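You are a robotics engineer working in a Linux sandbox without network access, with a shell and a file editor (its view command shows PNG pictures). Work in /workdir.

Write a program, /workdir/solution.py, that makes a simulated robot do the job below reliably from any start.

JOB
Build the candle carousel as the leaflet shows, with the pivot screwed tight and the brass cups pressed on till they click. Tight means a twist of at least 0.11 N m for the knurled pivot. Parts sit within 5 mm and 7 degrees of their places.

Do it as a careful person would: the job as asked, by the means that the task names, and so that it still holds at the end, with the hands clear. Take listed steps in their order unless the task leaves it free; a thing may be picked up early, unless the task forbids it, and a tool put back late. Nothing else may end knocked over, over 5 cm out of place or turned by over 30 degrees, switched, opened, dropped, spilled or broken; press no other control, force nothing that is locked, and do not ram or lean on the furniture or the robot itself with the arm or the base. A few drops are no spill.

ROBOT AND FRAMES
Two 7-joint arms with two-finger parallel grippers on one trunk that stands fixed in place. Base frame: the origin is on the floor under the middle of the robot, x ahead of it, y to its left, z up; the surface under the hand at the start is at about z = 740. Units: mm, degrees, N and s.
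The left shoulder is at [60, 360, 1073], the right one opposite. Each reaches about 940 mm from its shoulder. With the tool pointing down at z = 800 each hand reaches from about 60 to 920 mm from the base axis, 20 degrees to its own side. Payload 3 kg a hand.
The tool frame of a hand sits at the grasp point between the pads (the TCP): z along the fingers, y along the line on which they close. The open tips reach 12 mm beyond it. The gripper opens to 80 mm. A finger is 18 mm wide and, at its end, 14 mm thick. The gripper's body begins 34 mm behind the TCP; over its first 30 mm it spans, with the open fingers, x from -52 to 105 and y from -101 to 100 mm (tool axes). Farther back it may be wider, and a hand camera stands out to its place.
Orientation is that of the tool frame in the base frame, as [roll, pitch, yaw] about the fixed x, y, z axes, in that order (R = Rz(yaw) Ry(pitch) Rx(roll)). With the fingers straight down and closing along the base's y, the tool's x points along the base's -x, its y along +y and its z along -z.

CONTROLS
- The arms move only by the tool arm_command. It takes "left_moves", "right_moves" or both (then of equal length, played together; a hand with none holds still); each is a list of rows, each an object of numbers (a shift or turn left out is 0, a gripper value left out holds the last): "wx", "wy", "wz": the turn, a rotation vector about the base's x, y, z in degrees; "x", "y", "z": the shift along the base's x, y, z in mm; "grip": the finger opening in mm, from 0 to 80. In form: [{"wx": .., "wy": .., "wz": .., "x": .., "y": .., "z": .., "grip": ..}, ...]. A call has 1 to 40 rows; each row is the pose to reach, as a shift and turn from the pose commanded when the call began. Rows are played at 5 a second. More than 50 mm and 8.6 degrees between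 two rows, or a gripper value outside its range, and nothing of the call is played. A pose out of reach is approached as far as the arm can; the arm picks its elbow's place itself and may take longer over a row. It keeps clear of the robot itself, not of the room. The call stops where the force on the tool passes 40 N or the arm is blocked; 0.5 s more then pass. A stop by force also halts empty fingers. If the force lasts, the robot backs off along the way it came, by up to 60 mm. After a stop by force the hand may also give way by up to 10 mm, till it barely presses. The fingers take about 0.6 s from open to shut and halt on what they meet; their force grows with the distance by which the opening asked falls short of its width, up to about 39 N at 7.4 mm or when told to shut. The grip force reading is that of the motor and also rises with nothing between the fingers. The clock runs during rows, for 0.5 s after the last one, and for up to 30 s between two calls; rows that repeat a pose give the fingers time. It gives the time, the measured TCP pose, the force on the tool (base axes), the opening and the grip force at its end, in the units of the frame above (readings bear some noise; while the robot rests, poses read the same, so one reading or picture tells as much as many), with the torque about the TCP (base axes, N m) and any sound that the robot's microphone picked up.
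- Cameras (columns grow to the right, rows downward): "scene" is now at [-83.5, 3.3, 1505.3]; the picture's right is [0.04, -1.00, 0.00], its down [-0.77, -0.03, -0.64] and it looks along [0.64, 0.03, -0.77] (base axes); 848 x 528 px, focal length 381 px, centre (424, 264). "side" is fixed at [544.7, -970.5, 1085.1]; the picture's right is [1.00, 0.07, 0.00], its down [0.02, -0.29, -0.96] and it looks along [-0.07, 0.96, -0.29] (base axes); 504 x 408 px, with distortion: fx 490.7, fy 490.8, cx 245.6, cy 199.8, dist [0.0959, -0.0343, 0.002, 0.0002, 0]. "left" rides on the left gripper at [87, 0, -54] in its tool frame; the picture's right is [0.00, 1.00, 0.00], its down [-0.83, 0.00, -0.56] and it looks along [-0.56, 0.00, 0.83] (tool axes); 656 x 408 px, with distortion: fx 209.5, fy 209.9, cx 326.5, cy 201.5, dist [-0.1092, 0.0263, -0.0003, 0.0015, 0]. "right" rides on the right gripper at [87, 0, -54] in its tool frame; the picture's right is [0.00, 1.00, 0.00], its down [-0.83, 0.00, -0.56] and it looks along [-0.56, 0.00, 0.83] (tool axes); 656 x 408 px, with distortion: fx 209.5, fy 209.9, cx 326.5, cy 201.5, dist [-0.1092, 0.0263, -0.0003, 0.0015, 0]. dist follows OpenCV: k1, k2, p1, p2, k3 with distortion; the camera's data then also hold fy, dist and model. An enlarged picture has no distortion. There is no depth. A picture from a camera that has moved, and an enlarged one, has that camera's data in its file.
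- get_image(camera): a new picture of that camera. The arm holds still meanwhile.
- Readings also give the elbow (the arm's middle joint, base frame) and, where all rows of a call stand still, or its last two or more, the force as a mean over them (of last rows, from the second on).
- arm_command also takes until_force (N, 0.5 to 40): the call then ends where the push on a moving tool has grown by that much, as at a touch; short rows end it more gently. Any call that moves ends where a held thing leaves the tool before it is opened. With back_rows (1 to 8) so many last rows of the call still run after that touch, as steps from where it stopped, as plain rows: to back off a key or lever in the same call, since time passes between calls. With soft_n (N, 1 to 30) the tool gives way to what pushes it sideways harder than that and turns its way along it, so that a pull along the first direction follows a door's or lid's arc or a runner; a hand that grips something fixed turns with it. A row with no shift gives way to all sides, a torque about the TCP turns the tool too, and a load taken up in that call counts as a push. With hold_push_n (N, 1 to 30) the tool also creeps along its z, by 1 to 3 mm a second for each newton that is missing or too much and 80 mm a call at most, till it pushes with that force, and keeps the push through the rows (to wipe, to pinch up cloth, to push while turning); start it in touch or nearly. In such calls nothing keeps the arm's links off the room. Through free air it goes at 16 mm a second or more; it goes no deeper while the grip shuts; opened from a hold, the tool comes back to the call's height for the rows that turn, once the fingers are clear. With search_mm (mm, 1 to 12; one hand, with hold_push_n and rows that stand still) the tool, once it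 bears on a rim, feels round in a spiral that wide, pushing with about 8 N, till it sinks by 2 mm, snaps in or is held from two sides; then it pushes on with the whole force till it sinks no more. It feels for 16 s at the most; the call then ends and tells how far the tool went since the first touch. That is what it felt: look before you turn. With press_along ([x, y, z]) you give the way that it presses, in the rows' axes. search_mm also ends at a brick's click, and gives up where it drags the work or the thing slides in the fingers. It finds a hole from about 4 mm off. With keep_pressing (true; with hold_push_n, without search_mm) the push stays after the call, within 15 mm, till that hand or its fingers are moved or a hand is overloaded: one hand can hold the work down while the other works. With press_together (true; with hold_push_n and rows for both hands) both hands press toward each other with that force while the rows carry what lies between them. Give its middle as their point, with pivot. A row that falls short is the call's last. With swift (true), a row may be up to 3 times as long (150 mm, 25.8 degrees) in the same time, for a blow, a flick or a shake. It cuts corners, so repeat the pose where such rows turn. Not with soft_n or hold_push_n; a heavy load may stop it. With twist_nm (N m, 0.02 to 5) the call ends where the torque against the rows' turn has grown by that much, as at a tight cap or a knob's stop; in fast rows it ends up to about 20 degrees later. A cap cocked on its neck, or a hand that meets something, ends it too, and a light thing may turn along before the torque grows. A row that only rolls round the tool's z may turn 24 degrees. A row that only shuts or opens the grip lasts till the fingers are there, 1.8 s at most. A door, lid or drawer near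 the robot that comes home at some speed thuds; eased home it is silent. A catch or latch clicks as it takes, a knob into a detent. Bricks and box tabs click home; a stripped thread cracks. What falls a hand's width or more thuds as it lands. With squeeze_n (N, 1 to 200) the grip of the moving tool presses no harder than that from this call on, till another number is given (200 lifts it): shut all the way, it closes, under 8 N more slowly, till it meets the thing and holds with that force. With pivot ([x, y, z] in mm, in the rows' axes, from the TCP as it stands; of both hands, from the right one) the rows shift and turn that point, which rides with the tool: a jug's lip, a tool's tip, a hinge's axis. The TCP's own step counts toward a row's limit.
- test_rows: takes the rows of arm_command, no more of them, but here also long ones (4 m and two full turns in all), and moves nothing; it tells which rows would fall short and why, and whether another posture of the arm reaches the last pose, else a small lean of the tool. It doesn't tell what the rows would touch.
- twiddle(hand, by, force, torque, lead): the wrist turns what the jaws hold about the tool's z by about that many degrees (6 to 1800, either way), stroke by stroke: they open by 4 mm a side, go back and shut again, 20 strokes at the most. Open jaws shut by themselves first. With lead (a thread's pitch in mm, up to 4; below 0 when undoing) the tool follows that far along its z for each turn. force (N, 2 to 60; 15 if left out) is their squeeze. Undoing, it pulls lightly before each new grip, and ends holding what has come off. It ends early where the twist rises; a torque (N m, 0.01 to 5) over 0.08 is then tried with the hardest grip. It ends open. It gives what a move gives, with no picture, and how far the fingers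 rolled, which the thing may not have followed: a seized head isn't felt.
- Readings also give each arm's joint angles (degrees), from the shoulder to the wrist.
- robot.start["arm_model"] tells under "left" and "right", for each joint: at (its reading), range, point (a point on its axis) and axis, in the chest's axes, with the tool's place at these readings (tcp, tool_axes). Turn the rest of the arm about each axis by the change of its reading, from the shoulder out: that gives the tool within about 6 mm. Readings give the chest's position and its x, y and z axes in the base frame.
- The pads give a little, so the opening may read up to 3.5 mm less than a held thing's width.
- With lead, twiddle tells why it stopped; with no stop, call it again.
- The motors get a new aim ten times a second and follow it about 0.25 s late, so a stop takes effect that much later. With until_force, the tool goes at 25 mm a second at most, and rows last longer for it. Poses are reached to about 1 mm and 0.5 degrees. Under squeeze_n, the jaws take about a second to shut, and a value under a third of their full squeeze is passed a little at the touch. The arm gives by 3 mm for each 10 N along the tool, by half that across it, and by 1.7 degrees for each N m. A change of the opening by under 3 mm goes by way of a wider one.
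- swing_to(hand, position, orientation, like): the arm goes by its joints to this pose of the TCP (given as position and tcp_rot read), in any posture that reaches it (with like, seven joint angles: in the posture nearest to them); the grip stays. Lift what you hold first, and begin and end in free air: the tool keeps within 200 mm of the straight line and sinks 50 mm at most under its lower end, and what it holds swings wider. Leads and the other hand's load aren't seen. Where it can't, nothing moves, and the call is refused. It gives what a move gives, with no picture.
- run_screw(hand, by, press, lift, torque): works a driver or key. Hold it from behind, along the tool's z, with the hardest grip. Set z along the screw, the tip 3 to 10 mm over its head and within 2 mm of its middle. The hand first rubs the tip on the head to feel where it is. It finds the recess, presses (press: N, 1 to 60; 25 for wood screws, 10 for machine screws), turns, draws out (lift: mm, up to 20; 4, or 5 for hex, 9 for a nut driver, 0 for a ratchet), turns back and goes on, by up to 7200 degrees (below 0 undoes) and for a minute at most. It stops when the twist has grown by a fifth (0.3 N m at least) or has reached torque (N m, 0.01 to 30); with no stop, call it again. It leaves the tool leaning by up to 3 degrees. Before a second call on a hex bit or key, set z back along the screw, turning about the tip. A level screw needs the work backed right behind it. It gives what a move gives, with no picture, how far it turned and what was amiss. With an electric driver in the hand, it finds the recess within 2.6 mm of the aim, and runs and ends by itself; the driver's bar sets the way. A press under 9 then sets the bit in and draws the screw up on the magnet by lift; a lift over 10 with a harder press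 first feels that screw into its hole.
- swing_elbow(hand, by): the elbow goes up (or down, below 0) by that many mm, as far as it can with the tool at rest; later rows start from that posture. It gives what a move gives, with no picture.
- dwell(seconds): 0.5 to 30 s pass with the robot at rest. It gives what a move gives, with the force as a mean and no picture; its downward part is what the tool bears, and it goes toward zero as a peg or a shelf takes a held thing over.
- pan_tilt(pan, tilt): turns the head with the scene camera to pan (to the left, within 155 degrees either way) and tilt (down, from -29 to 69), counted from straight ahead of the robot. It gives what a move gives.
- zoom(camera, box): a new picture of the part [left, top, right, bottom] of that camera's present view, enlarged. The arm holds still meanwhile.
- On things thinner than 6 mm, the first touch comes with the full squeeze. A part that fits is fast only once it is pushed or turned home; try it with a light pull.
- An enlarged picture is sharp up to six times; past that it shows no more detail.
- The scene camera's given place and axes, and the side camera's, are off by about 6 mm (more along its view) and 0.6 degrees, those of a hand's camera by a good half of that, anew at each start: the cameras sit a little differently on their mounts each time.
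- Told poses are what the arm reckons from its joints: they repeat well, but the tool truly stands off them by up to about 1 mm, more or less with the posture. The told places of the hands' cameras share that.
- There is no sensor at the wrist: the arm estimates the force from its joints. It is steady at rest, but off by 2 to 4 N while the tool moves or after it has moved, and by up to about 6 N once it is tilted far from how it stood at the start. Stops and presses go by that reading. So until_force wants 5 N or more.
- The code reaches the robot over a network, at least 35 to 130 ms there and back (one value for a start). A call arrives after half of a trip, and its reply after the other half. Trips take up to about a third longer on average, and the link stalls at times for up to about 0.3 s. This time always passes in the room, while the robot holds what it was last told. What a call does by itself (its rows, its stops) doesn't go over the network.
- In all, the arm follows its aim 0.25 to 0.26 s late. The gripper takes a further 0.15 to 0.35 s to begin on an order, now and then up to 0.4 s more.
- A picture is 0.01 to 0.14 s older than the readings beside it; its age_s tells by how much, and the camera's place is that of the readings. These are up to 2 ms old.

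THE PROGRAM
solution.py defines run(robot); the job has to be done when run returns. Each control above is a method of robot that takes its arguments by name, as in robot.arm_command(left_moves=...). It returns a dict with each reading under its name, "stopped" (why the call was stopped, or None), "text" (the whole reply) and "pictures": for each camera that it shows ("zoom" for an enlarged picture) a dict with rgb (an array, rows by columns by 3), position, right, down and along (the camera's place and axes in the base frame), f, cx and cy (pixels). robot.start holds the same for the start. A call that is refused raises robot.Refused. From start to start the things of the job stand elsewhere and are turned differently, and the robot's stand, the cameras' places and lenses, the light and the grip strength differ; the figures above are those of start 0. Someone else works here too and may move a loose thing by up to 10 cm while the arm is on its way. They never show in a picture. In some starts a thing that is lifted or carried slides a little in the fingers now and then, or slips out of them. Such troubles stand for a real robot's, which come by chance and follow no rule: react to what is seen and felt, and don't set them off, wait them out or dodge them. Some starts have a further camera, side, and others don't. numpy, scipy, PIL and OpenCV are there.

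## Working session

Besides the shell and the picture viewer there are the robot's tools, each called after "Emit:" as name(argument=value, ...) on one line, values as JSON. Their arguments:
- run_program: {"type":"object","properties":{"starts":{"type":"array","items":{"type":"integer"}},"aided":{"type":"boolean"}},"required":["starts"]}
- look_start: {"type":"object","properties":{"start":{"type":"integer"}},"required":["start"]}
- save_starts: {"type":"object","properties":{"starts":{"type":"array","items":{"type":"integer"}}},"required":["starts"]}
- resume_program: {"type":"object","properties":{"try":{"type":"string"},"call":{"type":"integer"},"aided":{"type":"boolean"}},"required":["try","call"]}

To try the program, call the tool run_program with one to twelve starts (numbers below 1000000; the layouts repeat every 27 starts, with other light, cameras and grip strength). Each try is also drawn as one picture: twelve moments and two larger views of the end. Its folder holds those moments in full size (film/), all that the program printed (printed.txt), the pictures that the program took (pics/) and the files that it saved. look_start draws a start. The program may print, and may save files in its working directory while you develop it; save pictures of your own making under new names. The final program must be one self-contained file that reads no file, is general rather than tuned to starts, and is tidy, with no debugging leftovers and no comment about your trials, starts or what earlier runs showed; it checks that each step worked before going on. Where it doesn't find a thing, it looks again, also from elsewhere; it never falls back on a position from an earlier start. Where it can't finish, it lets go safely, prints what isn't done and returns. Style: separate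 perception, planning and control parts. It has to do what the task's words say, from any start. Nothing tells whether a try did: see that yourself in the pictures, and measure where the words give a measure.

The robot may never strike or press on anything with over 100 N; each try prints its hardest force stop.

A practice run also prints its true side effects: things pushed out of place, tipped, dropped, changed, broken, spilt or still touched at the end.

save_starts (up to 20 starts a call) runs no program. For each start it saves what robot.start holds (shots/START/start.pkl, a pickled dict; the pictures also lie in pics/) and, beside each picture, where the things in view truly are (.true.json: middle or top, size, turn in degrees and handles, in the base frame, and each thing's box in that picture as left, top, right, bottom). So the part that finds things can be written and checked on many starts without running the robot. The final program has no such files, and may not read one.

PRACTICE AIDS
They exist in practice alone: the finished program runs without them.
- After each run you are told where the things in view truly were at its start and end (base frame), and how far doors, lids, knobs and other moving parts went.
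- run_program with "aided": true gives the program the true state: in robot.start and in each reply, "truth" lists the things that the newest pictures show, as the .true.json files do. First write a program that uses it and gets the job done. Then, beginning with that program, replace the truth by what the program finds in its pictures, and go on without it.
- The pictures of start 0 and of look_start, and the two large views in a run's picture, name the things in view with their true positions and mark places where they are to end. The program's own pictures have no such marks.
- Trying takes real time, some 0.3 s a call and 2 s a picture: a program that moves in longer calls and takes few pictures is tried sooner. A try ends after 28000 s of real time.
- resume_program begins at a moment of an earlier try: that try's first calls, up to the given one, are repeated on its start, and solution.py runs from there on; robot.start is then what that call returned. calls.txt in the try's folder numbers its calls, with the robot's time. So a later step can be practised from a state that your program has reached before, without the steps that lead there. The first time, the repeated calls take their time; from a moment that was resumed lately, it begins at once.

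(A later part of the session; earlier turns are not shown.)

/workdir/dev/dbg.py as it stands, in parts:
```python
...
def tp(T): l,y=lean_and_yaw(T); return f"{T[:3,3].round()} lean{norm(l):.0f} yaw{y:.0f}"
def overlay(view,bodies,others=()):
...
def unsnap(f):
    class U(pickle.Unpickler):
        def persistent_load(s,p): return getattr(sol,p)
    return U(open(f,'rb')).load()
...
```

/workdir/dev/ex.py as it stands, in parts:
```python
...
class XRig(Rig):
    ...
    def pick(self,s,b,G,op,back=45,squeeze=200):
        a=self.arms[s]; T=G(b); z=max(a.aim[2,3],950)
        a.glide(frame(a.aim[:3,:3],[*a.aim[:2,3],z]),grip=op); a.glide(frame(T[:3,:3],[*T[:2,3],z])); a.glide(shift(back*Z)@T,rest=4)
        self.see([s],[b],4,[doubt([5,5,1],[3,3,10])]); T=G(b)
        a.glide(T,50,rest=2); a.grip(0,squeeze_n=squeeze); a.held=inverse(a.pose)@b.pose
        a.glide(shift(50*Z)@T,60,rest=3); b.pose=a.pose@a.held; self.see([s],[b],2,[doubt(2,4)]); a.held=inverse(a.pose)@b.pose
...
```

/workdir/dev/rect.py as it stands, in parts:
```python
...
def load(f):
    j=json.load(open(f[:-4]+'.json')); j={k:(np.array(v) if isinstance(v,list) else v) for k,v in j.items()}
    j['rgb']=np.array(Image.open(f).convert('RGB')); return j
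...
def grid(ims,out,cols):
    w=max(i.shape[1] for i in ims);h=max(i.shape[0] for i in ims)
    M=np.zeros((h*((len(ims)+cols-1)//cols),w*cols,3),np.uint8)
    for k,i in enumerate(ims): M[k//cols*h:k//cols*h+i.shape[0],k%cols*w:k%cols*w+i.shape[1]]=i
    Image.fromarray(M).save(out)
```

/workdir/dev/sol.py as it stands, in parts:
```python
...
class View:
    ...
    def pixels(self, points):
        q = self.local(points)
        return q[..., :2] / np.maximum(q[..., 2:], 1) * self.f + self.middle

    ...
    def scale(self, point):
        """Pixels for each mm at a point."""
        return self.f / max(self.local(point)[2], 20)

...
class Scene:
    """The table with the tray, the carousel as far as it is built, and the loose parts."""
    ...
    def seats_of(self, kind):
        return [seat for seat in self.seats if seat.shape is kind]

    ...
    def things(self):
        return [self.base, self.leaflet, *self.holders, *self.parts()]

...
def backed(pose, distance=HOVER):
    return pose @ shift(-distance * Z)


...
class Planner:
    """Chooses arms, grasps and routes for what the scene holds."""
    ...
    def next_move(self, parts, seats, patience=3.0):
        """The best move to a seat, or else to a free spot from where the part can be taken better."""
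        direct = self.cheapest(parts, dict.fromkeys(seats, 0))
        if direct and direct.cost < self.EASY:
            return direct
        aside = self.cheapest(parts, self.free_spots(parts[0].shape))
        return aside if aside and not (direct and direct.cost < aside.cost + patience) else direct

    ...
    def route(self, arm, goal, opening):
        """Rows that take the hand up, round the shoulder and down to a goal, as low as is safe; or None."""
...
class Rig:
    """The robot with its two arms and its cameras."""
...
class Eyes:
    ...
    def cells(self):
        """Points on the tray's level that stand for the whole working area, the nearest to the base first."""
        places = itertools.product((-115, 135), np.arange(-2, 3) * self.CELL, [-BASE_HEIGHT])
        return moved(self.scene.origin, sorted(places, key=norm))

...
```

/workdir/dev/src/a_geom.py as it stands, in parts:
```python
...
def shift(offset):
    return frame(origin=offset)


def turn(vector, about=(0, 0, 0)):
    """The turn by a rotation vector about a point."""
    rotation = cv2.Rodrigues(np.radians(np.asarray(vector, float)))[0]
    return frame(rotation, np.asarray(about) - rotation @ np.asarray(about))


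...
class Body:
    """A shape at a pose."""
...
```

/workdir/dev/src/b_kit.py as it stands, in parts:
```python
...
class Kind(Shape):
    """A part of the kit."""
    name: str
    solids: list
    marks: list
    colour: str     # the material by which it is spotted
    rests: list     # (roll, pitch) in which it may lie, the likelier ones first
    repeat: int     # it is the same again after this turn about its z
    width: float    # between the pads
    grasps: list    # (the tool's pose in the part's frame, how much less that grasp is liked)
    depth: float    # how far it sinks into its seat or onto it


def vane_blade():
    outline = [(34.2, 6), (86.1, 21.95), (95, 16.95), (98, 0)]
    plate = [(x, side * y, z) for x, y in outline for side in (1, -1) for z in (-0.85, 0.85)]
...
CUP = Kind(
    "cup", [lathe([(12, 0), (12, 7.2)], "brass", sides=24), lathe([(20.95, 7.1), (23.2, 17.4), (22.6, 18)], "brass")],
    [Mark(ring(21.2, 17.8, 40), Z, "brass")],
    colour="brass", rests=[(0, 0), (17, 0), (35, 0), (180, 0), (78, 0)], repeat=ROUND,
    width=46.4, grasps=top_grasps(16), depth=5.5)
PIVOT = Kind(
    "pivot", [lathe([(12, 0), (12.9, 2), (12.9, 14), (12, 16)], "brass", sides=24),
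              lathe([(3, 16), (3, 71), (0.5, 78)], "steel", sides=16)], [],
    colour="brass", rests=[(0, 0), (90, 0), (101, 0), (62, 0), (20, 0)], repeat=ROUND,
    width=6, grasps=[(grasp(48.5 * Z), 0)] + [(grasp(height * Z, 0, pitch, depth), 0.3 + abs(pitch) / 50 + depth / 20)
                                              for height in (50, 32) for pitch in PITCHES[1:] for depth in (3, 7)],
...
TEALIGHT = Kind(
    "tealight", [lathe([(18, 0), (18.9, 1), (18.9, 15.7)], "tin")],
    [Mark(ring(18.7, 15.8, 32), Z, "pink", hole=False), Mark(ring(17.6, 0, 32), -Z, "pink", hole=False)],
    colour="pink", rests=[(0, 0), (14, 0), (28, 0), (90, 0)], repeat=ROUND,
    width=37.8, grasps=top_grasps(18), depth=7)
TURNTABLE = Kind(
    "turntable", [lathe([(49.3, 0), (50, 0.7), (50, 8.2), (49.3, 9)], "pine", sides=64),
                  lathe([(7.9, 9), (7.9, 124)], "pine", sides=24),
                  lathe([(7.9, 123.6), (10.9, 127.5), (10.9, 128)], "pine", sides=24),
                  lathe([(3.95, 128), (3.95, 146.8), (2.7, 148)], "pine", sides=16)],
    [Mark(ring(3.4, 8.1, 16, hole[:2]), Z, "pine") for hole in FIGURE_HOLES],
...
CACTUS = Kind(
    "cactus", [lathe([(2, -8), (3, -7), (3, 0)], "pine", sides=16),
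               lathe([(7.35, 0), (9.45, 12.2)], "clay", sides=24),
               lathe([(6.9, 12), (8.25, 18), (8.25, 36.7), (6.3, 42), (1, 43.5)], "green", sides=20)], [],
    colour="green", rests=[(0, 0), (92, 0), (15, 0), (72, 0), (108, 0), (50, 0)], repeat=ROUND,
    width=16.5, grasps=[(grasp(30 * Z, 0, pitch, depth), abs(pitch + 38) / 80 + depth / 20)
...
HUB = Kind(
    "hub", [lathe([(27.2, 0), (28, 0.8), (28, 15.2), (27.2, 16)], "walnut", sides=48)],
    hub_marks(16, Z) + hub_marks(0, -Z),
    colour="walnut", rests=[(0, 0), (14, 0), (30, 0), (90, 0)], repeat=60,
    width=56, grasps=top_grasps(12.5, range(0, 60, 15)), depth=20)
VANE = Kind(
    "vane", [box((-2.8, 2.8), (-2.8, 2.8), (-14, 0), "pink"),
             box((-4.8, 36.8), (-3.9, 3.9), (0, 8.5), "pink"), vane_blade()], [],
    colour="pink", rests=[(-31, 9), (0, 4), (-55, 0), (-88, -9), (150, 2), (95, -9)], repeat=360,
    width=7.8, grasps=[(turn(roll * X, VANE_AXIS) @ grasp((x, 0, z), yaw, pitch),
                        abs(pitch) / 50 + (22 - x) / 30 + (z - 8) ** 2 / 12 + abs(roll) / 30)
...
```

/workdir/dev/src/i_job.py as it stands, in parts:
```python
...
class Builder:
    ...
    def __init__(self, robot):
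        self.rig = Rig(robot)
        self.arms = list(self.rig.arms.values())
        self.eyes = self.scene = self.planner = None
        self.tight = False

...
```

```bash
cd /workdir; cat dev/src/i_job.py; cat dev/rect.py dev/m.py dev/build.py
```

```text
# ======================================================================================
# The job
# ======================================================================================

THREAD_START = 4.0    # how high the pivot stands on the stud before it is screwed down
NUDGES = [(0, 0), (0, 0), (1.2, 0), (-1.2, 0), (0, 1.2), (0, -1.2), (2.4, 0), (-2.4, 0)]


class Builder:
    """Builds the carousel step by step."""

    def __init__(self, robot):
        self.rig = Rig(robot)
        self.arms = list(self.rig.arms.values())
        self.eyes = self.scene = self.planner = None
        self.tight = False

    # ---- the leaflet's steps

    def build(self):
        self.prepare()
        self.fill(CUP)
        self.fill(PIVOT)
        self.persist(self.run_pivot_down)
        self.persist(self.tighten_pivot)
        for kind in (TEALIGHT, TURNTABLE, CACTUS, HUB, VANE):
            self.fill(kind)

    def undone(self):
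        if not self.scene:
            return ["the whole carousel"]
        counts = {kind.name: sum(not seat.filled for seat in self.scene.seats_of(kind)) for kind in KINDS}
        return [f"{count} x {name}" for name, count in counts.items() if count] + ["tightening the pivot"] * (not self.tight)

    def persist(self, step, tries=5):
        """Does a step, and after a mishap does it again."""
        for left in reversed(range(tries)):
            try:
                return step()
            except Mishap as mishap:
                if not left:
                    raise
                print(f"trying again: {mishap}")

    def prepare(self):
        """Clears the view, finds the base, tunes the cameras on it and takes stock of the parts."""
        for arm in self.arms:
            arm.glide(shift(max(0, arm.rest[2, 3] - 150 - arm.aim[2, 3]) * Z) @ arm.aim, grip=80)
            arm.play(sweep(arm, arm.aim, arm.rest))
        self.eyes = Eyes(self.rig)
        self.scene = self.eyes.scene
        self.planner = Planner(self.arms, self.scene)
        for arm in self.arms:
            heights = iter(range(200, 300, 20))
            self.persist(lambda: self.calibrate(arm, next(heights)))
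            self.park(arm)
        self.eyes.calibrate_head()
        self.eyes.find_leaflet()
        self.search(KINDS)

    def calibrate(self, arm, height):
        self.view_from_above(arm, self.scene.base.pose[:3, 3], height)
        self.eyes.calibrate_hand(arm)

    def fill(self, kind):
        """Brings a part of this kind to each of its seats."""
        seats = self.scene.seats_of(kind)
        for _ in range(4 * len(seats) + 4):
            free = [seat for seat in seats if not seat.filled]
            if not free:
                return
            self.persist(lambda: self.move_part(kind, free), 8)
        raise Mishap(f"not every {kind.name} could be brought to its seat")

    def move_part(self, kind, seats):
        arm = next((arm for arm in self.arms if arm.load), None) or self.fetch(kind, seats)
        self.check_load(arm)
        self.eyes.measure_load(arm)
        holds = [inverse(arm.load.pose)]
        put = self.planner.puts(arm, dict.fromkeys(seats, 0), holds)[0].best
        if not (put.body and self.bound_for_seat):
            put = self.planner.puts(arm, self.planner.free_spots(kind), holds)[0].best
        if not put.body:
            raise Mishap(f"there is no place for the {kind.name} as it is held")
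        with self.watching(put.pose):
            (self.insert if isinstance(put.body, Seat) else self.lay_down)(arm, put)

    @contextlib.contextmanager
    def watching(self, pose):
        """Makes the planner shun a pose of the tool if the work there goes wrong."""
        try:
            yield
        except Mishap:
            self.planner.shunned.append(pose)
            raise

    # ---- getting about

    def travel(self, arm, goal, opening=None, rest=3):
        """Takes the hand over everything to a pose, with the other arm out of the way."""
        for other in self.arms:
            if other is not arm and goal is not arm.rest:
                self.park(other)
        rows = self.planner.route(arm, goal, opening or arm.opening)
        if not rows:
            raise Mishap(f"the {arm.side} hand has no free way")
        arm.play(rows + [goal] * rest, opening)

    def park(self, arm):
        if max(gap(arm.aim, arm.rest)) > 5:
            self.travel(arm, arm.rest, rest=0)

    def view_from_above(self, arm, point, height):
        """Holds the hand's camera over a point, looking out from the shoulder."""
        shoulder = arm.kinematics.shoulder
        bearing, distance = heading(point - shoulder), norm((point - shoulder)[:2])
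        place = moved(turn(bearing * Z), (np.clip(distance - 20, 260, 720), 0, 0)) + (*shoulder[:2], point[2] + height)
        self.travel(arm, grasp(place, bearing), 80, rest=4)

    def search(self, kinds):
        """Looks for missing parts: with the scene camera, then with the hands over each part of the table."""
        for arm in self.arms:
            self.park(arm)
        self.eyes.survey()
        for cell in self.eyes.cells():
            if all(self.scene.missing(kind) <= 0 for kind in kinds):
                return
            arm = min(self.arms, key=lambda arm: norm(arm.kinematics.shoulder - cell))
            with contextlib.suppress(Mishap):
                self.view_from_above(arm, cell, 280)
                self.eyes.inspect(arm.side, cell, 0.75 * Eyes.CELL)

    # ---- taking a part

    def fetch(self, kind, seats):
        """Takes a loose part of this kind, after a last look from close by. Returns the arm that holds it."""
        scene, studied = self.scene, None
        if not scene.loose_of(kind):
            self.search([kind])
        for _ in range(8):
            parts = [studied] if studied else scene.loose_of(kind)
            if not parts:
                raise Mishap(f"no {kind.name} is to be seen")
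            if kind is CACTUS and not studied:
                self.offer_hole(parts, seats)
            move = self.planner.next_move(parts, seats)
            if not move:
                self.look_closer(parts)
                studied = None
                continue
            arm, pick = move.arm, move.pick
            distance, angle = gap(arm.aim, backed(pick.pose))
            with self.watching(pick.pose):
                if studied and distance < 35 and angle < 25:
                    self.take(move)
                    return arm
                self.travel(arm, backed(pick.pose), kind.width + PICK_GAP)
            studied = self.find_again(arm, pick.body)
        raise Mishap(f"no {kind.name} can be grasped")

    def find_again(self, arm, part):
        """The part as the hand's camera shows it now, there or close by; or None."""
        place = part.centre
        for radius in (75, 150):
            self.eyes.inspect(arm.side, place, radius)
            near = [other for other in self.scene.loose_of(part.shape) if norm(other.centre - place) < 25]
            if near:
                part = min(near, key=lambda other: norm(other.centre - place))
                self.eyes.study(arm.side, part)
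                return part
        return None

    def look_closer(self, parts):
        """Looks afresh at parts for which no grasp was found."""
        for part in parts:
            arm = min(self.arms, key=lambda arm: norm(arm.kinematics.shoulder - part.centre))
            self.view_from_above(arm, part.centre, 170)
            if part in self.scene.loose:
                self.scene.loose.remove(part)
            self.find_again(arm, part)

    def take(self, move):
        arm, pose, part = move.arm, move.pick.pose, move.pick.body
        kind = part.shape
        try:
            arm.play(steps(arm.aim, backed(pose, 45), 20, 6) + steps(backed(pose, 45), backed(pose, 22), 12, 6))
            arm.glide(pose, 25, rest=1, until_force=12)
            arm.grip(0, squeeze_n=200)
            arm.load = Body(kind, inverse(move.hold))
            if not arm.holding:
                raise Mishap(f"the fingers missed the {kind.name}")
        except Mishap:
            self.let_go(arm, kind.width + PICK_GAP)
            raise
        self.scene.loose.remove(part)
        self.bound_for_seat = isinstance(move.put.body, Seat)
        arm.play([shift(z * Z) @ pose for z in (3, 8, 15, 24, 35, 45, 45, 45)])

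    def check_load(self, arm):
        """If the part has left the fingers, looks where it went."""
        if not arm.holding:
            name, arm.load = arm.load.shape.name, None
            arm.glide(shift(40 * Z) @ arm.aim, rest=4)
            self.eyes.inspect(arm.side, arm.pose[:3, 3], 150)
            raise Mishap(f"the {name} slipped out of the fingers")

    def let_go(self, arm, opening):
        arm.load = None
        arm.grip(opening)
        arm.play([backed(arm.aim, distance) for distance in (5, 14, 26, 40, HOVER, HOVER, HOVER)])

    # ---- setting a part down

    def lay_down(self, arm, put):
        """Lays the load on a free spot, to be taken again with another grasp or by the other arm."""
        kind = arm.load.shape
        self.travel(arm, shift(30 * Z) @ put.pose, rest=0)
        arm.glide(shift(5 * Z) @ put.pose, 50, until_force=12)
        self.lower(arm, put.pose, (2.5, 0.5, -1), 0.8)
        part = Body(kind, arm.pose @ arm.load.pose)
        self.let_go(arm, kind.width + 2 * PICK_GAP)
        self.scene.loose.append(part)
        self.find_again(arm, part)

    def insert(self, arm, put):
        """Lines the load up with its seat by sight, lowers it by feel, lets go and checks that it sits."""
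        seat, kind = put.body, arm.load.shape
        above = shift((kind.depth + 7) * Z)
        self.travel(arm, shift((kind.depth + 22) * Z) @ put.pose)
        for nudge in NUDGES:
            for _ in range(4):
                self.check_load(arm)
                self.eyes.measure_load(arm)
                self.eyes.measure_holders(arm, seat.holder)
                goal = nearest_likeness(seat, arm.pose @ arm.load.pose) @ inverse(arm.load.pose)
                goal = shift(moved(turn(heading(goal[:3, 1]) * Z), (nudge[1], nudge[0], 0))) @ goal
                distance, angle = gap(arm.aim, above @ goal)
                if distance > 40 or angle > 12:
                    raise Mishap(f"the {kind.name} or its seat has moved")
                arm.glide(above @ goal, 40, rest=2)
                if distance < 3 and angle < 2:
                    break
            if self.push_home(arm, kind, goal):
                break
            arm.glide(above @ goal, 30, rest=2)
        else:
            raise Mishap(f"the {kind.name} doesn't go onto its seat")
        part = Body(kind, arm.pose @ arm.load.pose)
        self.let_go(arm, kind.width + PUT_GAP)
        seat.filled = True
        self.eyes.measure_holders(arm, seat.holder)
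        if kind is not CUP and not self.eyes.confirm(arm.side, seat, THREAD_START * (kind is PIVOT)):
            seat.filled = False
            self.scene.loose.append(part)
            self.find_again(arm, part)
            raise Mishap(f"the {kind.name} doesn't sit right")
        print(f"a {kind.name} is in place")

    def push_home(self, arm, kind, goal):
        """Lowers the load onto its seat. Returns whether it got there; for a cup, whether it clicked."""
        if kind is CUP:
            return self.lower(arm, goal, [kind.depth + 1, *np.arange(3, -11, -2.0)], 11, "snap")
        end = THREAD_START if kind is PIVOT else 0
        heights = [kind.depth + 1, kind.depth - 1.5, *np.arange(kind.depth - 4, end + 2, -5), end + 1, end - 1, end - 2.5]
        self.lower(arm, goal, heights, 1.8)
        return arm.pose[2, 3] - goal[2, 3] < end + 2.2

    @staticmethod
    def lower(arm, goal, heights, lag, sound=None):
        """Steps down through heights over a goal till the arm is held back by `lag` mm or a sound is heard.

        The push is then eased off. Returns whether the sound was heard.
        """
        heard = False
        for height in heights:
            text = arm.glide(shift(height * Z) @ goal, 15, rest=1)["text"]
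            heard = any(line.startswith("heard") and sound in line for line in text.split("\n") if sound)
            if heard or arm.pose[2, 3] - arm.aim[2, 3] > lag:
                break
        held_back = arm.pose[2, 3] - arm.aim[2, 3]
        if held_back > 0.6:
            arm.glide(shift((held_back - 0.3) * Z) @ arm.aim, 20)
        return heard

    # ---- turning seated parts

    def take_hold(self, seat, grasps, width, angle):
        """Puts open fingers round a seated part. Returns the arm and as much of the angle as it can turn."""
        for share in (1, 1 / 2, 1 / 4):
            plan = self.planner.turning(seat, grasps, width, share * angle)
            if plan:
                break
        else:
            raise Mishap(f"no hand can turn the {seat.shape.name}")
        arm, pose = plan
        with self.watching(pose):
            self.travel(arm, backed(pose), width + PICK_GAP)
            before = seat.pose[:3, 3]
            self.eyes.measure_holders(arm, seat)
            pose = shift(seat.pose[:3, 3] - before) @ pose
            arm.glide(backed(pose, 45), 60)
            arm.glide(pose, 25, rest=1, until_force=12)
        return arm, share * angle

    def run_pivot_down(self):
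        """Twirls the pivot by its needle, so lightly that the needle slips once the knob is down."""
        pivot = self.scene.seats_of(PIVOT)[0]
        arm, angle = self.take_hold(pivot, PIVOT.grasps[:1], PIVOT.width, -240)
        start = arm.aim
        for _ in range(int(np.ceil(5 * 360 / -angle))):
            arm.grip(0, squeeze_n=15)
            arm.circle(start[:3, 3], angle, 20, sink=1)
            arm.grip(PIVOT.width + PICK_GAP)
            arm.circle(start[:3, 3], -angle, 20, sink=-1)
        self.let_go(arm, 40)
        self.eyes.measure_holders(arm, pivot)
        if not self.eyes.confirm(arm.side, pivot, -1.0):
            raise Mishap("the pivot hasn't run down its thread")

    def tighten_pivot(self):
        """Turns the knurled knob till the whole base turns with it on the mat.

        That takes over twice the twist asked for, and it shows more surely than the wrist's torque does.
        """
        pivot, base = self.scene.seats_of(PIVOT)[0], self.scene.base
        for _ in range(8):
            arm, angle = self.take_hold(pivot, KNOB_GRASPS, 26, -60)
            arm.grip(0, squeeze_n=200)
            try:
                self.eyes.measure_holders(arm, base)
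                before = base.pose
                for _ in range(int(-angle / 2.5)):
                    arm.circle(before[:3, 3], -2.5, 1.5)
                    self.eyes.measure_holders(arm, base)
                    if heading((inverse(before) @ base.pose)[:3, 0]) < -2:
                        self.tight = True
                        print("the pivot is tight")
                        return
            finally:
                self.let_go(arm, 26 + PICK_GAP)
        raise Mishap("the pivot doesn't get tight")

    def offer_hole(self, parts, seats):
        """Turns the turntable on by a hole if that brings a free one within better reach."""
        turntable = self.scene.seats_of(TURNTABLE)[0]
        offset, costs = turntable.offset, {}
        for angle in (0, 120, -120):
            turntable.offset = offset @ turn(angle * Z)
            move = self.planner.cheapest(parts, dict.fromkeys(seats, 0))
            costs[angle] = move.cost + abs(angle) / 120 if move else np.inf
        turntable.offset = offset
        left = min(costs, key=costs.get)
        while left:
            arm, angle = self.take_hold(turntable, TURNTABLE.grasps, TURNTABLE.width, left)
            start = arm.aim
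            try:
                arm.grip(0, squeeze_n=20)
                arm.circle(moved(turntable.pose, 140 * Z), angle, 7)
            finally:
                turntable.offset = turntable.offset @ turn(turn_of(arm.aim @ inverse(start))[2] * Z)
                self.let_go(arm, TURNTABLE.width + PICK_GAP)
            self.eyes.measure_holders(arm, turntable)
            left -= angle

    # ---- the end

    def withdraw(self):
        """Lays down what a hand still holds and takes both hands clear."""
        for arm in self.arms if self.planner else ():
            with contextlib.suppress(Mishap):
                if arm.holding:
                    put = self.planner.puts(arm, self.planner.free_spots(arm.load.shape), [inverse(arm.load.pose)])[0].best
                    if put.body:
                        self.lay_down(arm, put)
            with contextlib.suppress(Mishap):
                self.persist(lambda: self.park(arm), 2)


def run(robot):
    builder = Builder(robot)
    try:
        builder.build()
    except Mishap as mishap:
        print(f"giving up: {mishap}")
    builder.withdraw()
    undone = builder.undone()
    print("not done: " + ", ".join(undone) if undone else "the carousel is built")
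import numpy as np, json, cv2, glob
from PIL import Image
def load(f):
    j=json.load(open(f[:-4]+'.json')); j={k:(np.array(v) if isinstance(v,list) else v) for k,v in j.items()}
    j['rgb']=np.array(Image.open(f).convert('RGB')); return j
def proj(p,X):
    q=(X-p['position'])@np.array([p['right'],p['down'],p['along']]).T
    return q[...,:2]/q[...,2:]*p['f']+[p['cx'],p['cy']]
def rect(p,c,ex,ey,w,h,s,g=5):
    u,v=np.meshgrid((np.arange(2*w*s)/s-w),(h-np.arange(2*h*s)/s))
    X=np.array(c)+u[...,None]*ex+v[...,None]*ey
    uv=proj(p,X).astype(np.float32)
    im=cv2.remap(p['rgb'],uv[...,0],uv[...,1],cv2.INTER_CUBIC)
    o=im.copy()
    for k in range(-400,401,g):
        cv2.line(o,(int((k+w)*s),0),(int((k+w)*s),9999),(0,255,255),1); cv2.line(o,(0,int((h-k)*s)),(9999,int((h-k)*s)),(0,255,255),1)
    im=cv2.addWeighted(im,.75,o,.25,0)
    for k in range(-400,401,2*g):
        cv2.putText(im,str(k),(int((k+w)*s)+1,11),0,.4,(255,255,0)); cv2.putText(im,str(k),(0,int((h-k)*s)-1),0,.4,(255,255,0))
    return im
def grid(ims,out,cols):
    w=max(i.shape[1] for i in ims);h=max(i.shape[0] for i in ims)
    M=np.zeros((h*((len(ims)+cols-1)//cols),w*cols,3),np.uint8)
    for k,i in enumerate(ims): M[k//cols*h:k//cols*h+i.shape[0],k%cols*w:k%cols*w+i.shape[1]]=i
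    Image.fromarray(M).save(out)
import sys
from PIL import Image
def mont(files,out,cols=2,crop=None,scale=1):
    ims=[Image.open(f).convert('RGB') for f in files]
    if crop: ims=[i.crop(crop) for i in ims]
    if scale!=1: ims=[i.resize((int(i.width*scale),int(i.height*scale)),Image.LANCZOS) for i in ims]
    w=max(i.width for i in ims);h=max(i.height for i in ims)
    rows=(len(ims)+cols-1)//cols
    M=Image.new('RGB',(w*cols,h*rows))
    for k,i in enumerate(ims): M.paste(i,((k%cols)*w,(k//cols)*h))
    M.save(out)
import glob,sys
def source(): return '\n\n'.join(open(f).read().rstrip('\n')+'\n' for f in sorted(glob.glob('/workdir/dev/src/*.py')))
open('/workdir/dev/sol.py','w').write(source())
```

```bash
cd /workdir/dev; python - <<'E'
import re
p='src/b_kit.py'; s=open(p).read()
s=s.replace("""    depth: float    # how far it sinks into its seat or onto it
""","""    depth: float    # how far it sinks into its seat or onto it

    def __post_init__(self):
        super().__init__(self.name, self.solids, self.marks)
""")
open(p,'w').write(s)
p='src/i_job.py'; s=open(p).read()
s=s.replace("""        self.tight = False

    # ---- the leaflet""","""        self.bound_for_seat = False   # else the part in hand is to be laid down and taken anew
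        self.tight = False

    # ---- the leaflet""")
open(p,'w').write(s)
E
python build.py
cat > t9.py <<'E'
from dbg import *
class R: start=pickle.load(open('/workdir/shots/0/start.pkl','rb'))
t=time.time()
rig=Rig(R); sc=Scene(shift([583,40,767])); arms=list(rig.arms.values()); pl=Planner(arms,sc)
print(time.time()-t)
for kind,pose in [(CUP,shift([450,250,749])),(CUP,shift([450,-250,755])@turn(25*X)),(PIVOT,shift([450,-250,749])),(PIVOT,shift([450,-250,762])@turn(98*X)),(TEALIGHT,shift([450,250,749])),(TURNTABLE,shift([450,250,749])),(CACTUS,sc.homes[6].pose),(CACTUS,shift([450,-250,758])@turn(92*X)),(HUB,shift([450,250,749])),(VANE,sc.homes[0].pose),(VANE,shift([450,-250,760])@turn(9*Y)@turn(-31*X))]:
    b=Body(kind,pose); sc.loose=[b]
    order=[s for s in sc.seats]
    for s in sc.seats: s.filled=False
    for s in sc.seats:
        if s.shape is kind: break
        s.filled=True
    t=time.time(); r=pl.next_move([b],sc.seats_of(kind))
    print(kind.name,f"{time.time()-t:.1f}s",r and f"{r.arm.side} cost {r.cost:.1f} pick {tp(r.pick.pose)} {r.pick.cost:.1f} put {tp(r.put.pose)} {r.put.cost:.1f} {'' if isinstance(r.put.body,Seat) else 'ASIDE'}")
    if r:
        t=time.time(); rows=pl.route(r.arm,backed(r.pick.pose),50); print('   route',rows and len(rows),f"{time.time()-t:.1f}s")
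E
time python t9.py
```

```text
0.002545595169067383
cup 0.3s left cost 1.6 pick [450. 250. 768.] lean0 yaw-15 0.9 put [642. -19. 786.] lean0 yaw-30 0.7 
   route 8 0.0s
cup 0.2s right cost 1.7 pick [ 450. -258.  772.] lean25 yaw75 1.0 put [524. -19. 786.] lean0 yaw15 0.7 
   route 39 0.4s
pivot 0.2s left cost 1.5 pick [ 450. -250.  801.] lean0 yaw-60 0.8 put [583.  40. 819.] lean0 yaw-30 0.7 
   route None 0.4s
pivot 0.5s None
tealight 0.3s left cost 1.7 pick [450. 250. 770.] lean0 yaw-15 0.8 put [642. -19. 799.] lean0 yaw-30 0.9 
   route 8 0.0s
turntable 0.2s left cost 2.1 pick [450. 250. 892.] lean0 yaw-0 1.2 put [583.  40. 926.] lean0 yaw-120 0.9 
   route 6 0.0s
cactus 0.2s right cost 1.9 pick [ 656. -150.  798.] lean33 yaw-15 0.8 put [565.   8. 825.] lean33 yaw60 0.8 
   route 9 0.0s
cactus 0.4s None
hub 0.2s left cost 1.9 pick [450. 250. 765.] lean0 yaw-0 1.0 put [583.  40. 927.] lean0 yaw-60 0.9 
   route 8 0.0s
vane 0.3s left cost 3.0 pick [418. 368. 785.] lean5 yaw90 1.9 put [619.  60. 940.] lean0 yaw30 0.8 
   route 15 0.0s
vane 0.2s right cost 2.7 pick [ 473. -247.  767.] lean12 yaw1 1.9 put [619.  60. 938.] lean0 yaw30 0.7 
   route 10 0.0s
real	0m4.323s
user	0m4.095s
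sys	0m0.208s
```

Emit:
run_program(starts=[0], aided=true)

```text
start 0: the program ran to its end; ended at 39 s after 31 calls; force stops 0; side effects: none; picture: runs/014_start0/film.png
truly, at the start (base frame, mm): carousel turntable middle [629.0, 271.0, 823.0], turned 89.0 degrees; wooden cactus figure middle [718.0, -319.0, 766.0], turned 122.0 degrees; wooden cactus figure middle [537.0, -305.0, 775.0], turned -7.0 degrees; wooden cactus figure middle [658.0, -150.0, 783.0], turned 128.0 degrees; round pink tealight middle [450.0, -197.0, 757.0], turned -55.0 degrees; round pink tealight middle [680.0, -377.0, 757.0], turned 76.0 degrees; round pink tealight middle [568.0, -262.0, 757.0], turned -89.0 degrees; round pink tealight middle [587.0, -354.0, 757.0], turned -26.0 degrees; vane hub middle [518.0, 240.0, 757.0], turned -90.0 degrees; pink vane middle [418.0, 392.0, 771.0], turned 90.0 degrees; pink vane middle [470.0, 392.0, 771.0], turned 90.0 degrees; pink vane middle [522.0, 392.0, 771.0], turned 90.0 degrees; pink vane middle [574.0, 392.0, 771.0], turned 90.0 degrees; pink vane middle [626.0, 392.0, 771.0], turned 90.0 degrees; pink vane middle [739.0, 360.0, 747.0], turned -109.0 degrees; knurled pivot middle [454.0, 291.0, 788.0], turned 131.0 degrees
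truly, at the end (base frame, mm): carousel turntable middle [629.0, 271.0, 823.0], turned 89.0 degrees; wooden cactus figure middle [718.0, -319.0, 766.0], turned 122.0 degrees; wooden cactus figure middle [537.0, -305.0, 775.0], turned -7.0 degrees; wooden cactus figure middle [658.0, -150.0, 783.0], turned 128.0 degrees; round pink tealight middle [450.0, -197.0, 757.0], turned -55.0 degrees; round pink tealight middle [680.0, -377.0, 757.0], turned 76.0 degrees; round pink tealight middle [568.0, -262.0, 757.0], turned -89.0 degrees; round pink tealight middle [587.0, -354.0, 757.0], turned -26.0 degrees; vane hub middle [518.0, 240.0, 757.0], turned -90.0 degrees; pink vane middle [418.0, 392.0, 771.0], turned 90.0 degrees; pink vane middle [470.0, 392.0, 771.0], turned 90.0 degrees; pink vane middle [522.0, 392.0, 771.0], turned 90.0 degrees; pink vane middle [574.0, 392.0, 771.0], turned 90.0 degrees; pink vane middle [626.0, 392.0, 771.0], turned 90.0 degrees; pink vane middle [739.0, 360.0, 747.0], turned -109.0 degrees; knurled pivot middle [454.0, 291.0, 788.0], turned 131.0 degrees
26 the carousel is built
real 40 cpu 14
```

```bash
cd /workdir; cat runs/014_start0/log.txt; ls runs/014_start0 runs/014_start0/snap; cat runs/014_start0/calls.txt | cut -c1-110
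```

```text
12s #11 c1 cal left [-0.2 -1.2  3.9] [0.1 0.2 0.1] [583.6  39.8 767.2] t0.0 y0.3 [ 99.4 100.  103.4]
21s #17 c1 cal right [-2.4  5.4  2.1] [ 0.  -0.4  0.2] [582.3  41.5 767.7] t0.0 y0.1 [ 99.2 100.  102.5]
26s #21 c3 leaflet [216.8  15.3 -27. ] t0.0 y-12.0 0.57 head [-2.4 -1.2  6.1] [ 0.9 -0.1 -0. ]
26s #22 c3  inspect scene +cup[366.  20. 765.]t108
26s #24 c6  inspect scene +cup[ 570. -190.  771.]t81 +cactus[ 537. -304.  775.]t1 +tealight[ 448. -195.  758.]t1 +tealight[ 567. -260.  758.]t2 +tealight[ 586. -352.  758.]t2
26s #25 c9  inspect scene +hub[517. 242. 757.]t0 +pivot[475. 304. 780.]t59 +vane[415. 392. 773.]t3 +vane[468. 393. 773.]t3 +vane[520. 393. 773.]t4 +vane[572. 393. 773.]t3 +vane[624. 393. 773.]t3
26s #26 c11  inspect scene +cactus[ 659. -149.  783.]t2 +cactus[ 719. -318.  766.]t2 +tealight[ 681. -376.  758.]t1
26s #27 c11  inspect scene +turntable[628. 273. 824.]t0 +vane[738. 361. 749.]t38
26s #28 c13  inspect scene +cup[ 453. -478.  753.]t168
26s #31 c14 survey missing {'cup': 1}
26s #31 c14 >> the carousel is built
runs/014_start0:
calls.txt
film
film.png
log.txt
pics
printed.txt
snap
solution.py

runs/014_start0/snap:
20_leaflet.pkl
21_inspect.pkl
22_inspect.pkl
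23_inspect.pkl
24_inspect.pkl
25_inspect.pkl
26_inspect.pkl
27_inspect.pkl
28_inspect.pkl
29_inspect.pkl
30_inspect.pkl
31_end.pkl
1 1.4 s arm_command
2 3.4 s arm_command
3 4.2 s arm_command
4 6.8 s arm_command
5 6.9 s zoom
6 7.1 s zoom
7 11.6 s arm_command
8 11.7 s zoom
9 11.8 s zoom
10 11.9 s zoom
11 12.0 s zoom
12 16.0 s arm_command
13 20.8 s arm_command
14 20.9 s zoom
15 21.0 s zoom
16 21.1 s zoom
17 21.2 s zoom
18 25.5 s arm_command
19 25.6 s zoom
20 25.7 s zoom
21 25.9 s zoom
22 27.2 s zoom
23 28.1 s zoom
24 28.3 s zoom
25 31.0 s zoom
26 34.2 s zoom
27 35.6 s zoom
28 36.4 s zoom
29 38.1 s zoom
30 38.8 s zoom
31 39.0 s zoom
```

```bash
cd /workdir/dev; cat > off.py <<'E'
"""offline replay helpers"""
from dbg import *
import dbg, glob
from rect import load, grid
def folder(r): return glob.glob(f'/workdir/runs/{int(r):03d}_*')[0]
class Replay:
    """serves the saved zoom pictures from call n+1 on"""
    class Refused(Exception): pass
    def __init__(s,d,n): s.d,s.n=d,n
    def zoom(s,camera,box):
        s.n+=1; return {'pictures':{'zoom':load(f'{s.d}/pics/{s.n:03d}_zoom.png')},'text':'','stopped':None}
def at(r,name):
    d=folder(r); f=glob.glob(f'{d}/snap/{name}*')[0]; b=unsnap(f); b.rig.robot=Replay(d,int(os.path.basename(f).split('_')[0]))
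    look=b.rig.look; b.views=[]
    def l(*a): v=look(*a); b.views.append(v); return v
    b.rig.look=l
    return b
def snaps(r,tag): return sorted(int(os.path.basename(f).split('_')[0]) for f in glob.glob(f'{folder(r)}/snap/*_{tag}.pkl'))
def survey(r):
    b=at(r,f"{snaps(r,'inspect')[0]}_inspect"); b.eyes.survey(); return b
def crop(view,im,p,mm=60,size=220):
    c=view.pixels(p); h=mm*view.scale(p); M=np.float32([[size/2/h,0,size/2-c[0]*size/2/h],[0,size/2/h,size/2-c[1]*size/2/h]])
    return cv2.warpAffine(im,M,(size,size))
E
python - <<'E'
from off import *
b=survey(14)
print([v.rgb.shape for v in b.views],[round(v.scale(c),2) for v,c in zip(b.views,b.eyes.cells())])
grid([cv2.resize(overlay(v,b.scene.things()),None,fx=.75,fy=.75,interpolation=cv2.INTER_AREA) for v in b.views[:8]],'/workdir/v/a.png',3)
E
```

```text
Traceback (most recent call last):
  File "<stdin>", line 2, in <module>
  File "/workdir/dev/off.py", line 20, in survey
    b=at(r,f"{snaps(r,'inspect')[0]}_inspect"); b.eyes.survey(); return b
                                                ~~~~~~~~~~~~~^^
  File "/workdir/dev/sol.py", line 1438, in survey
    self.inspect("scene", cell, 0.75 * self.CELL)
    ~~~~~~~~~~~~^^^^^^^^^^^^^^^^^^^^^^^^^^^^^^^^^
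  File "/workdir/dev/sol.py", line 1444, in inspect
    view = self.rig.look(camera, np.vstack([centre + ring(radius + 50, 0), centre + ring(radius, 70), *tall]))
  File "/workdir/dev/off.py", line 15, in l
    def l(*a): v=look(*a); b.views.append(v); return v
                 ~~~~^^^^
  File "/workdir/dev/sol.py", line 1347, in look
    reply = self.call("zoom", camera=name, box=np.r_[middle - half, middle + half].round(1).tolist())
  File "/workdir/dev/sol.py", line 1321, in call
    reply = getattr(self.robot, name)(**arguments)
  File "/workdir/dev/off.py", line 11, in zoom
    s.n+=1; return {'pictures':{'zoom':load(f'{s.d}/pics/{s.n:03d}_zoom.png')},'text':'','stopped':None}
                                       ~~~~^^^^^^^^^^^^^^^^^^^^^^^^^^^^^^^^^^
  File "/workdir/dev/rect.py", line 4, in load
    j=json.load(open(f[:-4]+'.json')); j={k:(np.array(v) if isinstance(v,list) else v) for k,v in j.items()}
                ~~~~^^^^^^^^^^^^^^^^
FileNotFoundError: [Errno 2] No such file or directory: '/workdir/runs/014_start0/pics/025_zoom.json'
```

View /workdir/v/a.png

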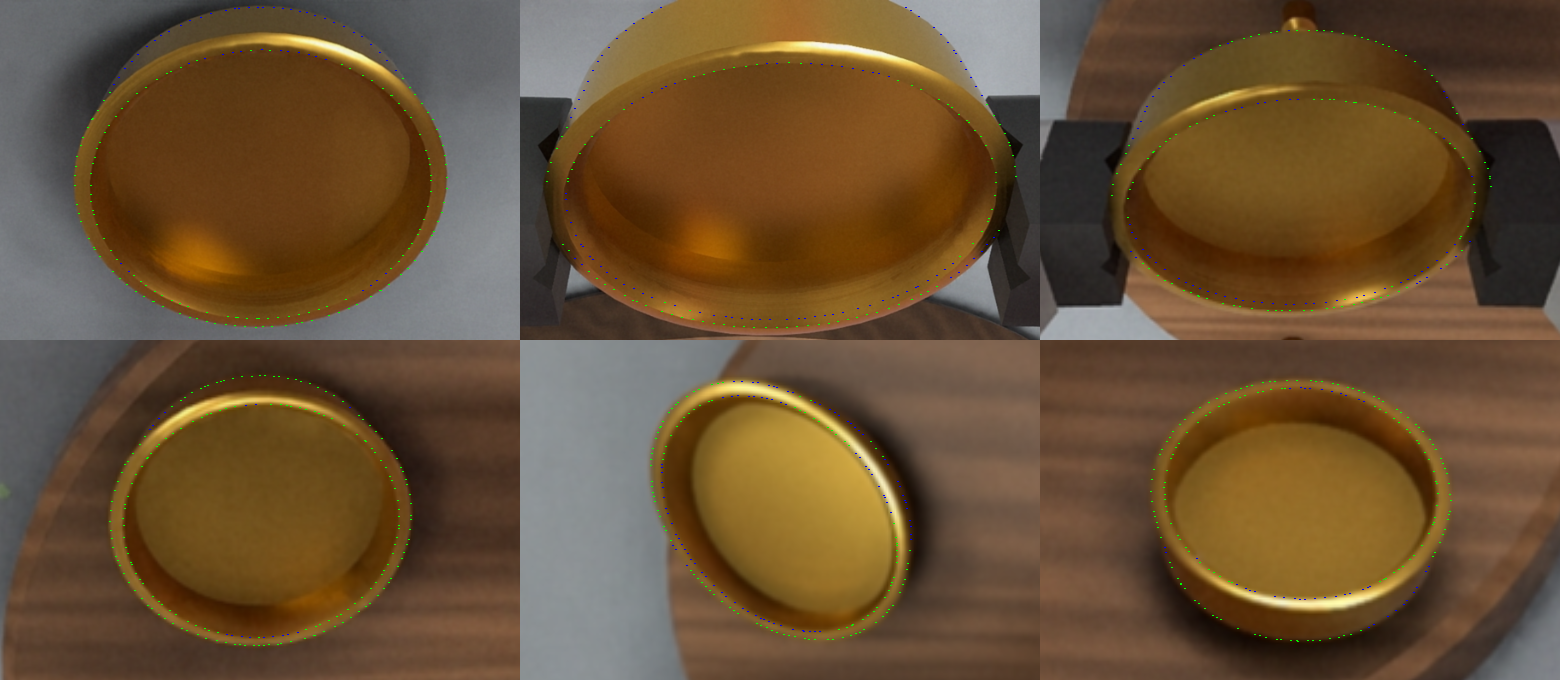

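```bash
cd /workdir; ls runs/014_start0/pics; du -sh runs/014_start0 runs; df -h /workdir | tail -1
```

```text
000_left.json
000_left.png
000_right.json
000_right.png
000_scene.json
000_scene.png
000_side.json
000_side.png
006_zoom.json
006_zoom.png
007_zoom.json
007_zoom.png
009_zoom.json
009_zoom.png
010_zoom.json
010_zoom.png
012_zoom.json
012_zoom.png
013_zoom.json
013_zoom.png
017_zoom.json
017_zoom.png
018_zoom.json
018_zoom.png
019_zoom.json
019_zoom.png
020_zoom.json
020_zoom.png
022_zoom.json
022_zoom.png
023_zoom.json
023_zoom.png
024_zoom.json
024_zoom.png
026_zoom.json
026_zoom.png
027_zoom.json
027_zoom.png
028_zoom.json
028_zoom.png
029_zoom.json
029_zoom.png
031_zoom.json
031_zoom.png
032_zoom.json
032_zoom.png
033_zoom.json
033_zoom.png
035_zoom.json
035_zoom.png
036_zoom.json
036_zoom.png
037_zoom.json
037_zoom.png
19M	runs/014_start0
501M	runs
/dev/vda        252G  2.1G   80G   3% /
```

```bash
cd /workdir/dev; python - <<'E'
s=open('off.py').read()
s=s.replace("""    def __init__(s,d,n): s.d,s.n=d,n
""","""    def __init__(s,d,n): s.d,s.n,s.pics=d,n,pics(d)
""").replace("load(f'{s.d}/pics/{s.n:03d}_zoom.png')","load(s.pics[s.n])")
s=s.replace("class Replay","""def pics(d):
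    z=[int(l.split()[0]) for l in open(d+'/calls.txt') if l.split()[3:4]==['zoom']]
    return dict(zip(z[::-1],sorted(glob.glob(d+'/pics/*_zoom.png'),key=lambda f:-int(os.path.basename(f).split('_')[0]))))
class Replay""")
open('off.py','w').write(s)
E
python - <<'E'
from off import *
b=survey(14)
print([v.rgb.shape for v in b.views],[round(v.scale(c),2) for v,c in zip(b.views,b.eyes.cells())])
grid([cv2.resize(overlay(v,b.scene.things()),None,fx=.75,fy=.75,interpolation=cv2.INTER_AREA) for v in b.views[:6]],'/workdir/v/a.png',3)
E
```

```text
[(528, 848, 3), (528, 848, 3), (528, 848, 3), (528, 848, 3), (528, 848, 3), (528, 848, 3), (528, 848, 3), (528, 848, 3), (528, 848, 3), (528, 848, 3)] [np.float64(1.19), np.float64(1.32), np.float64(1.18), np.float64(1.19), np.float64(1.31), np.float64(1.32), np.float64(1.17), np.float64(1.2), np.float64(1.31), np.float64(1.33)]
```

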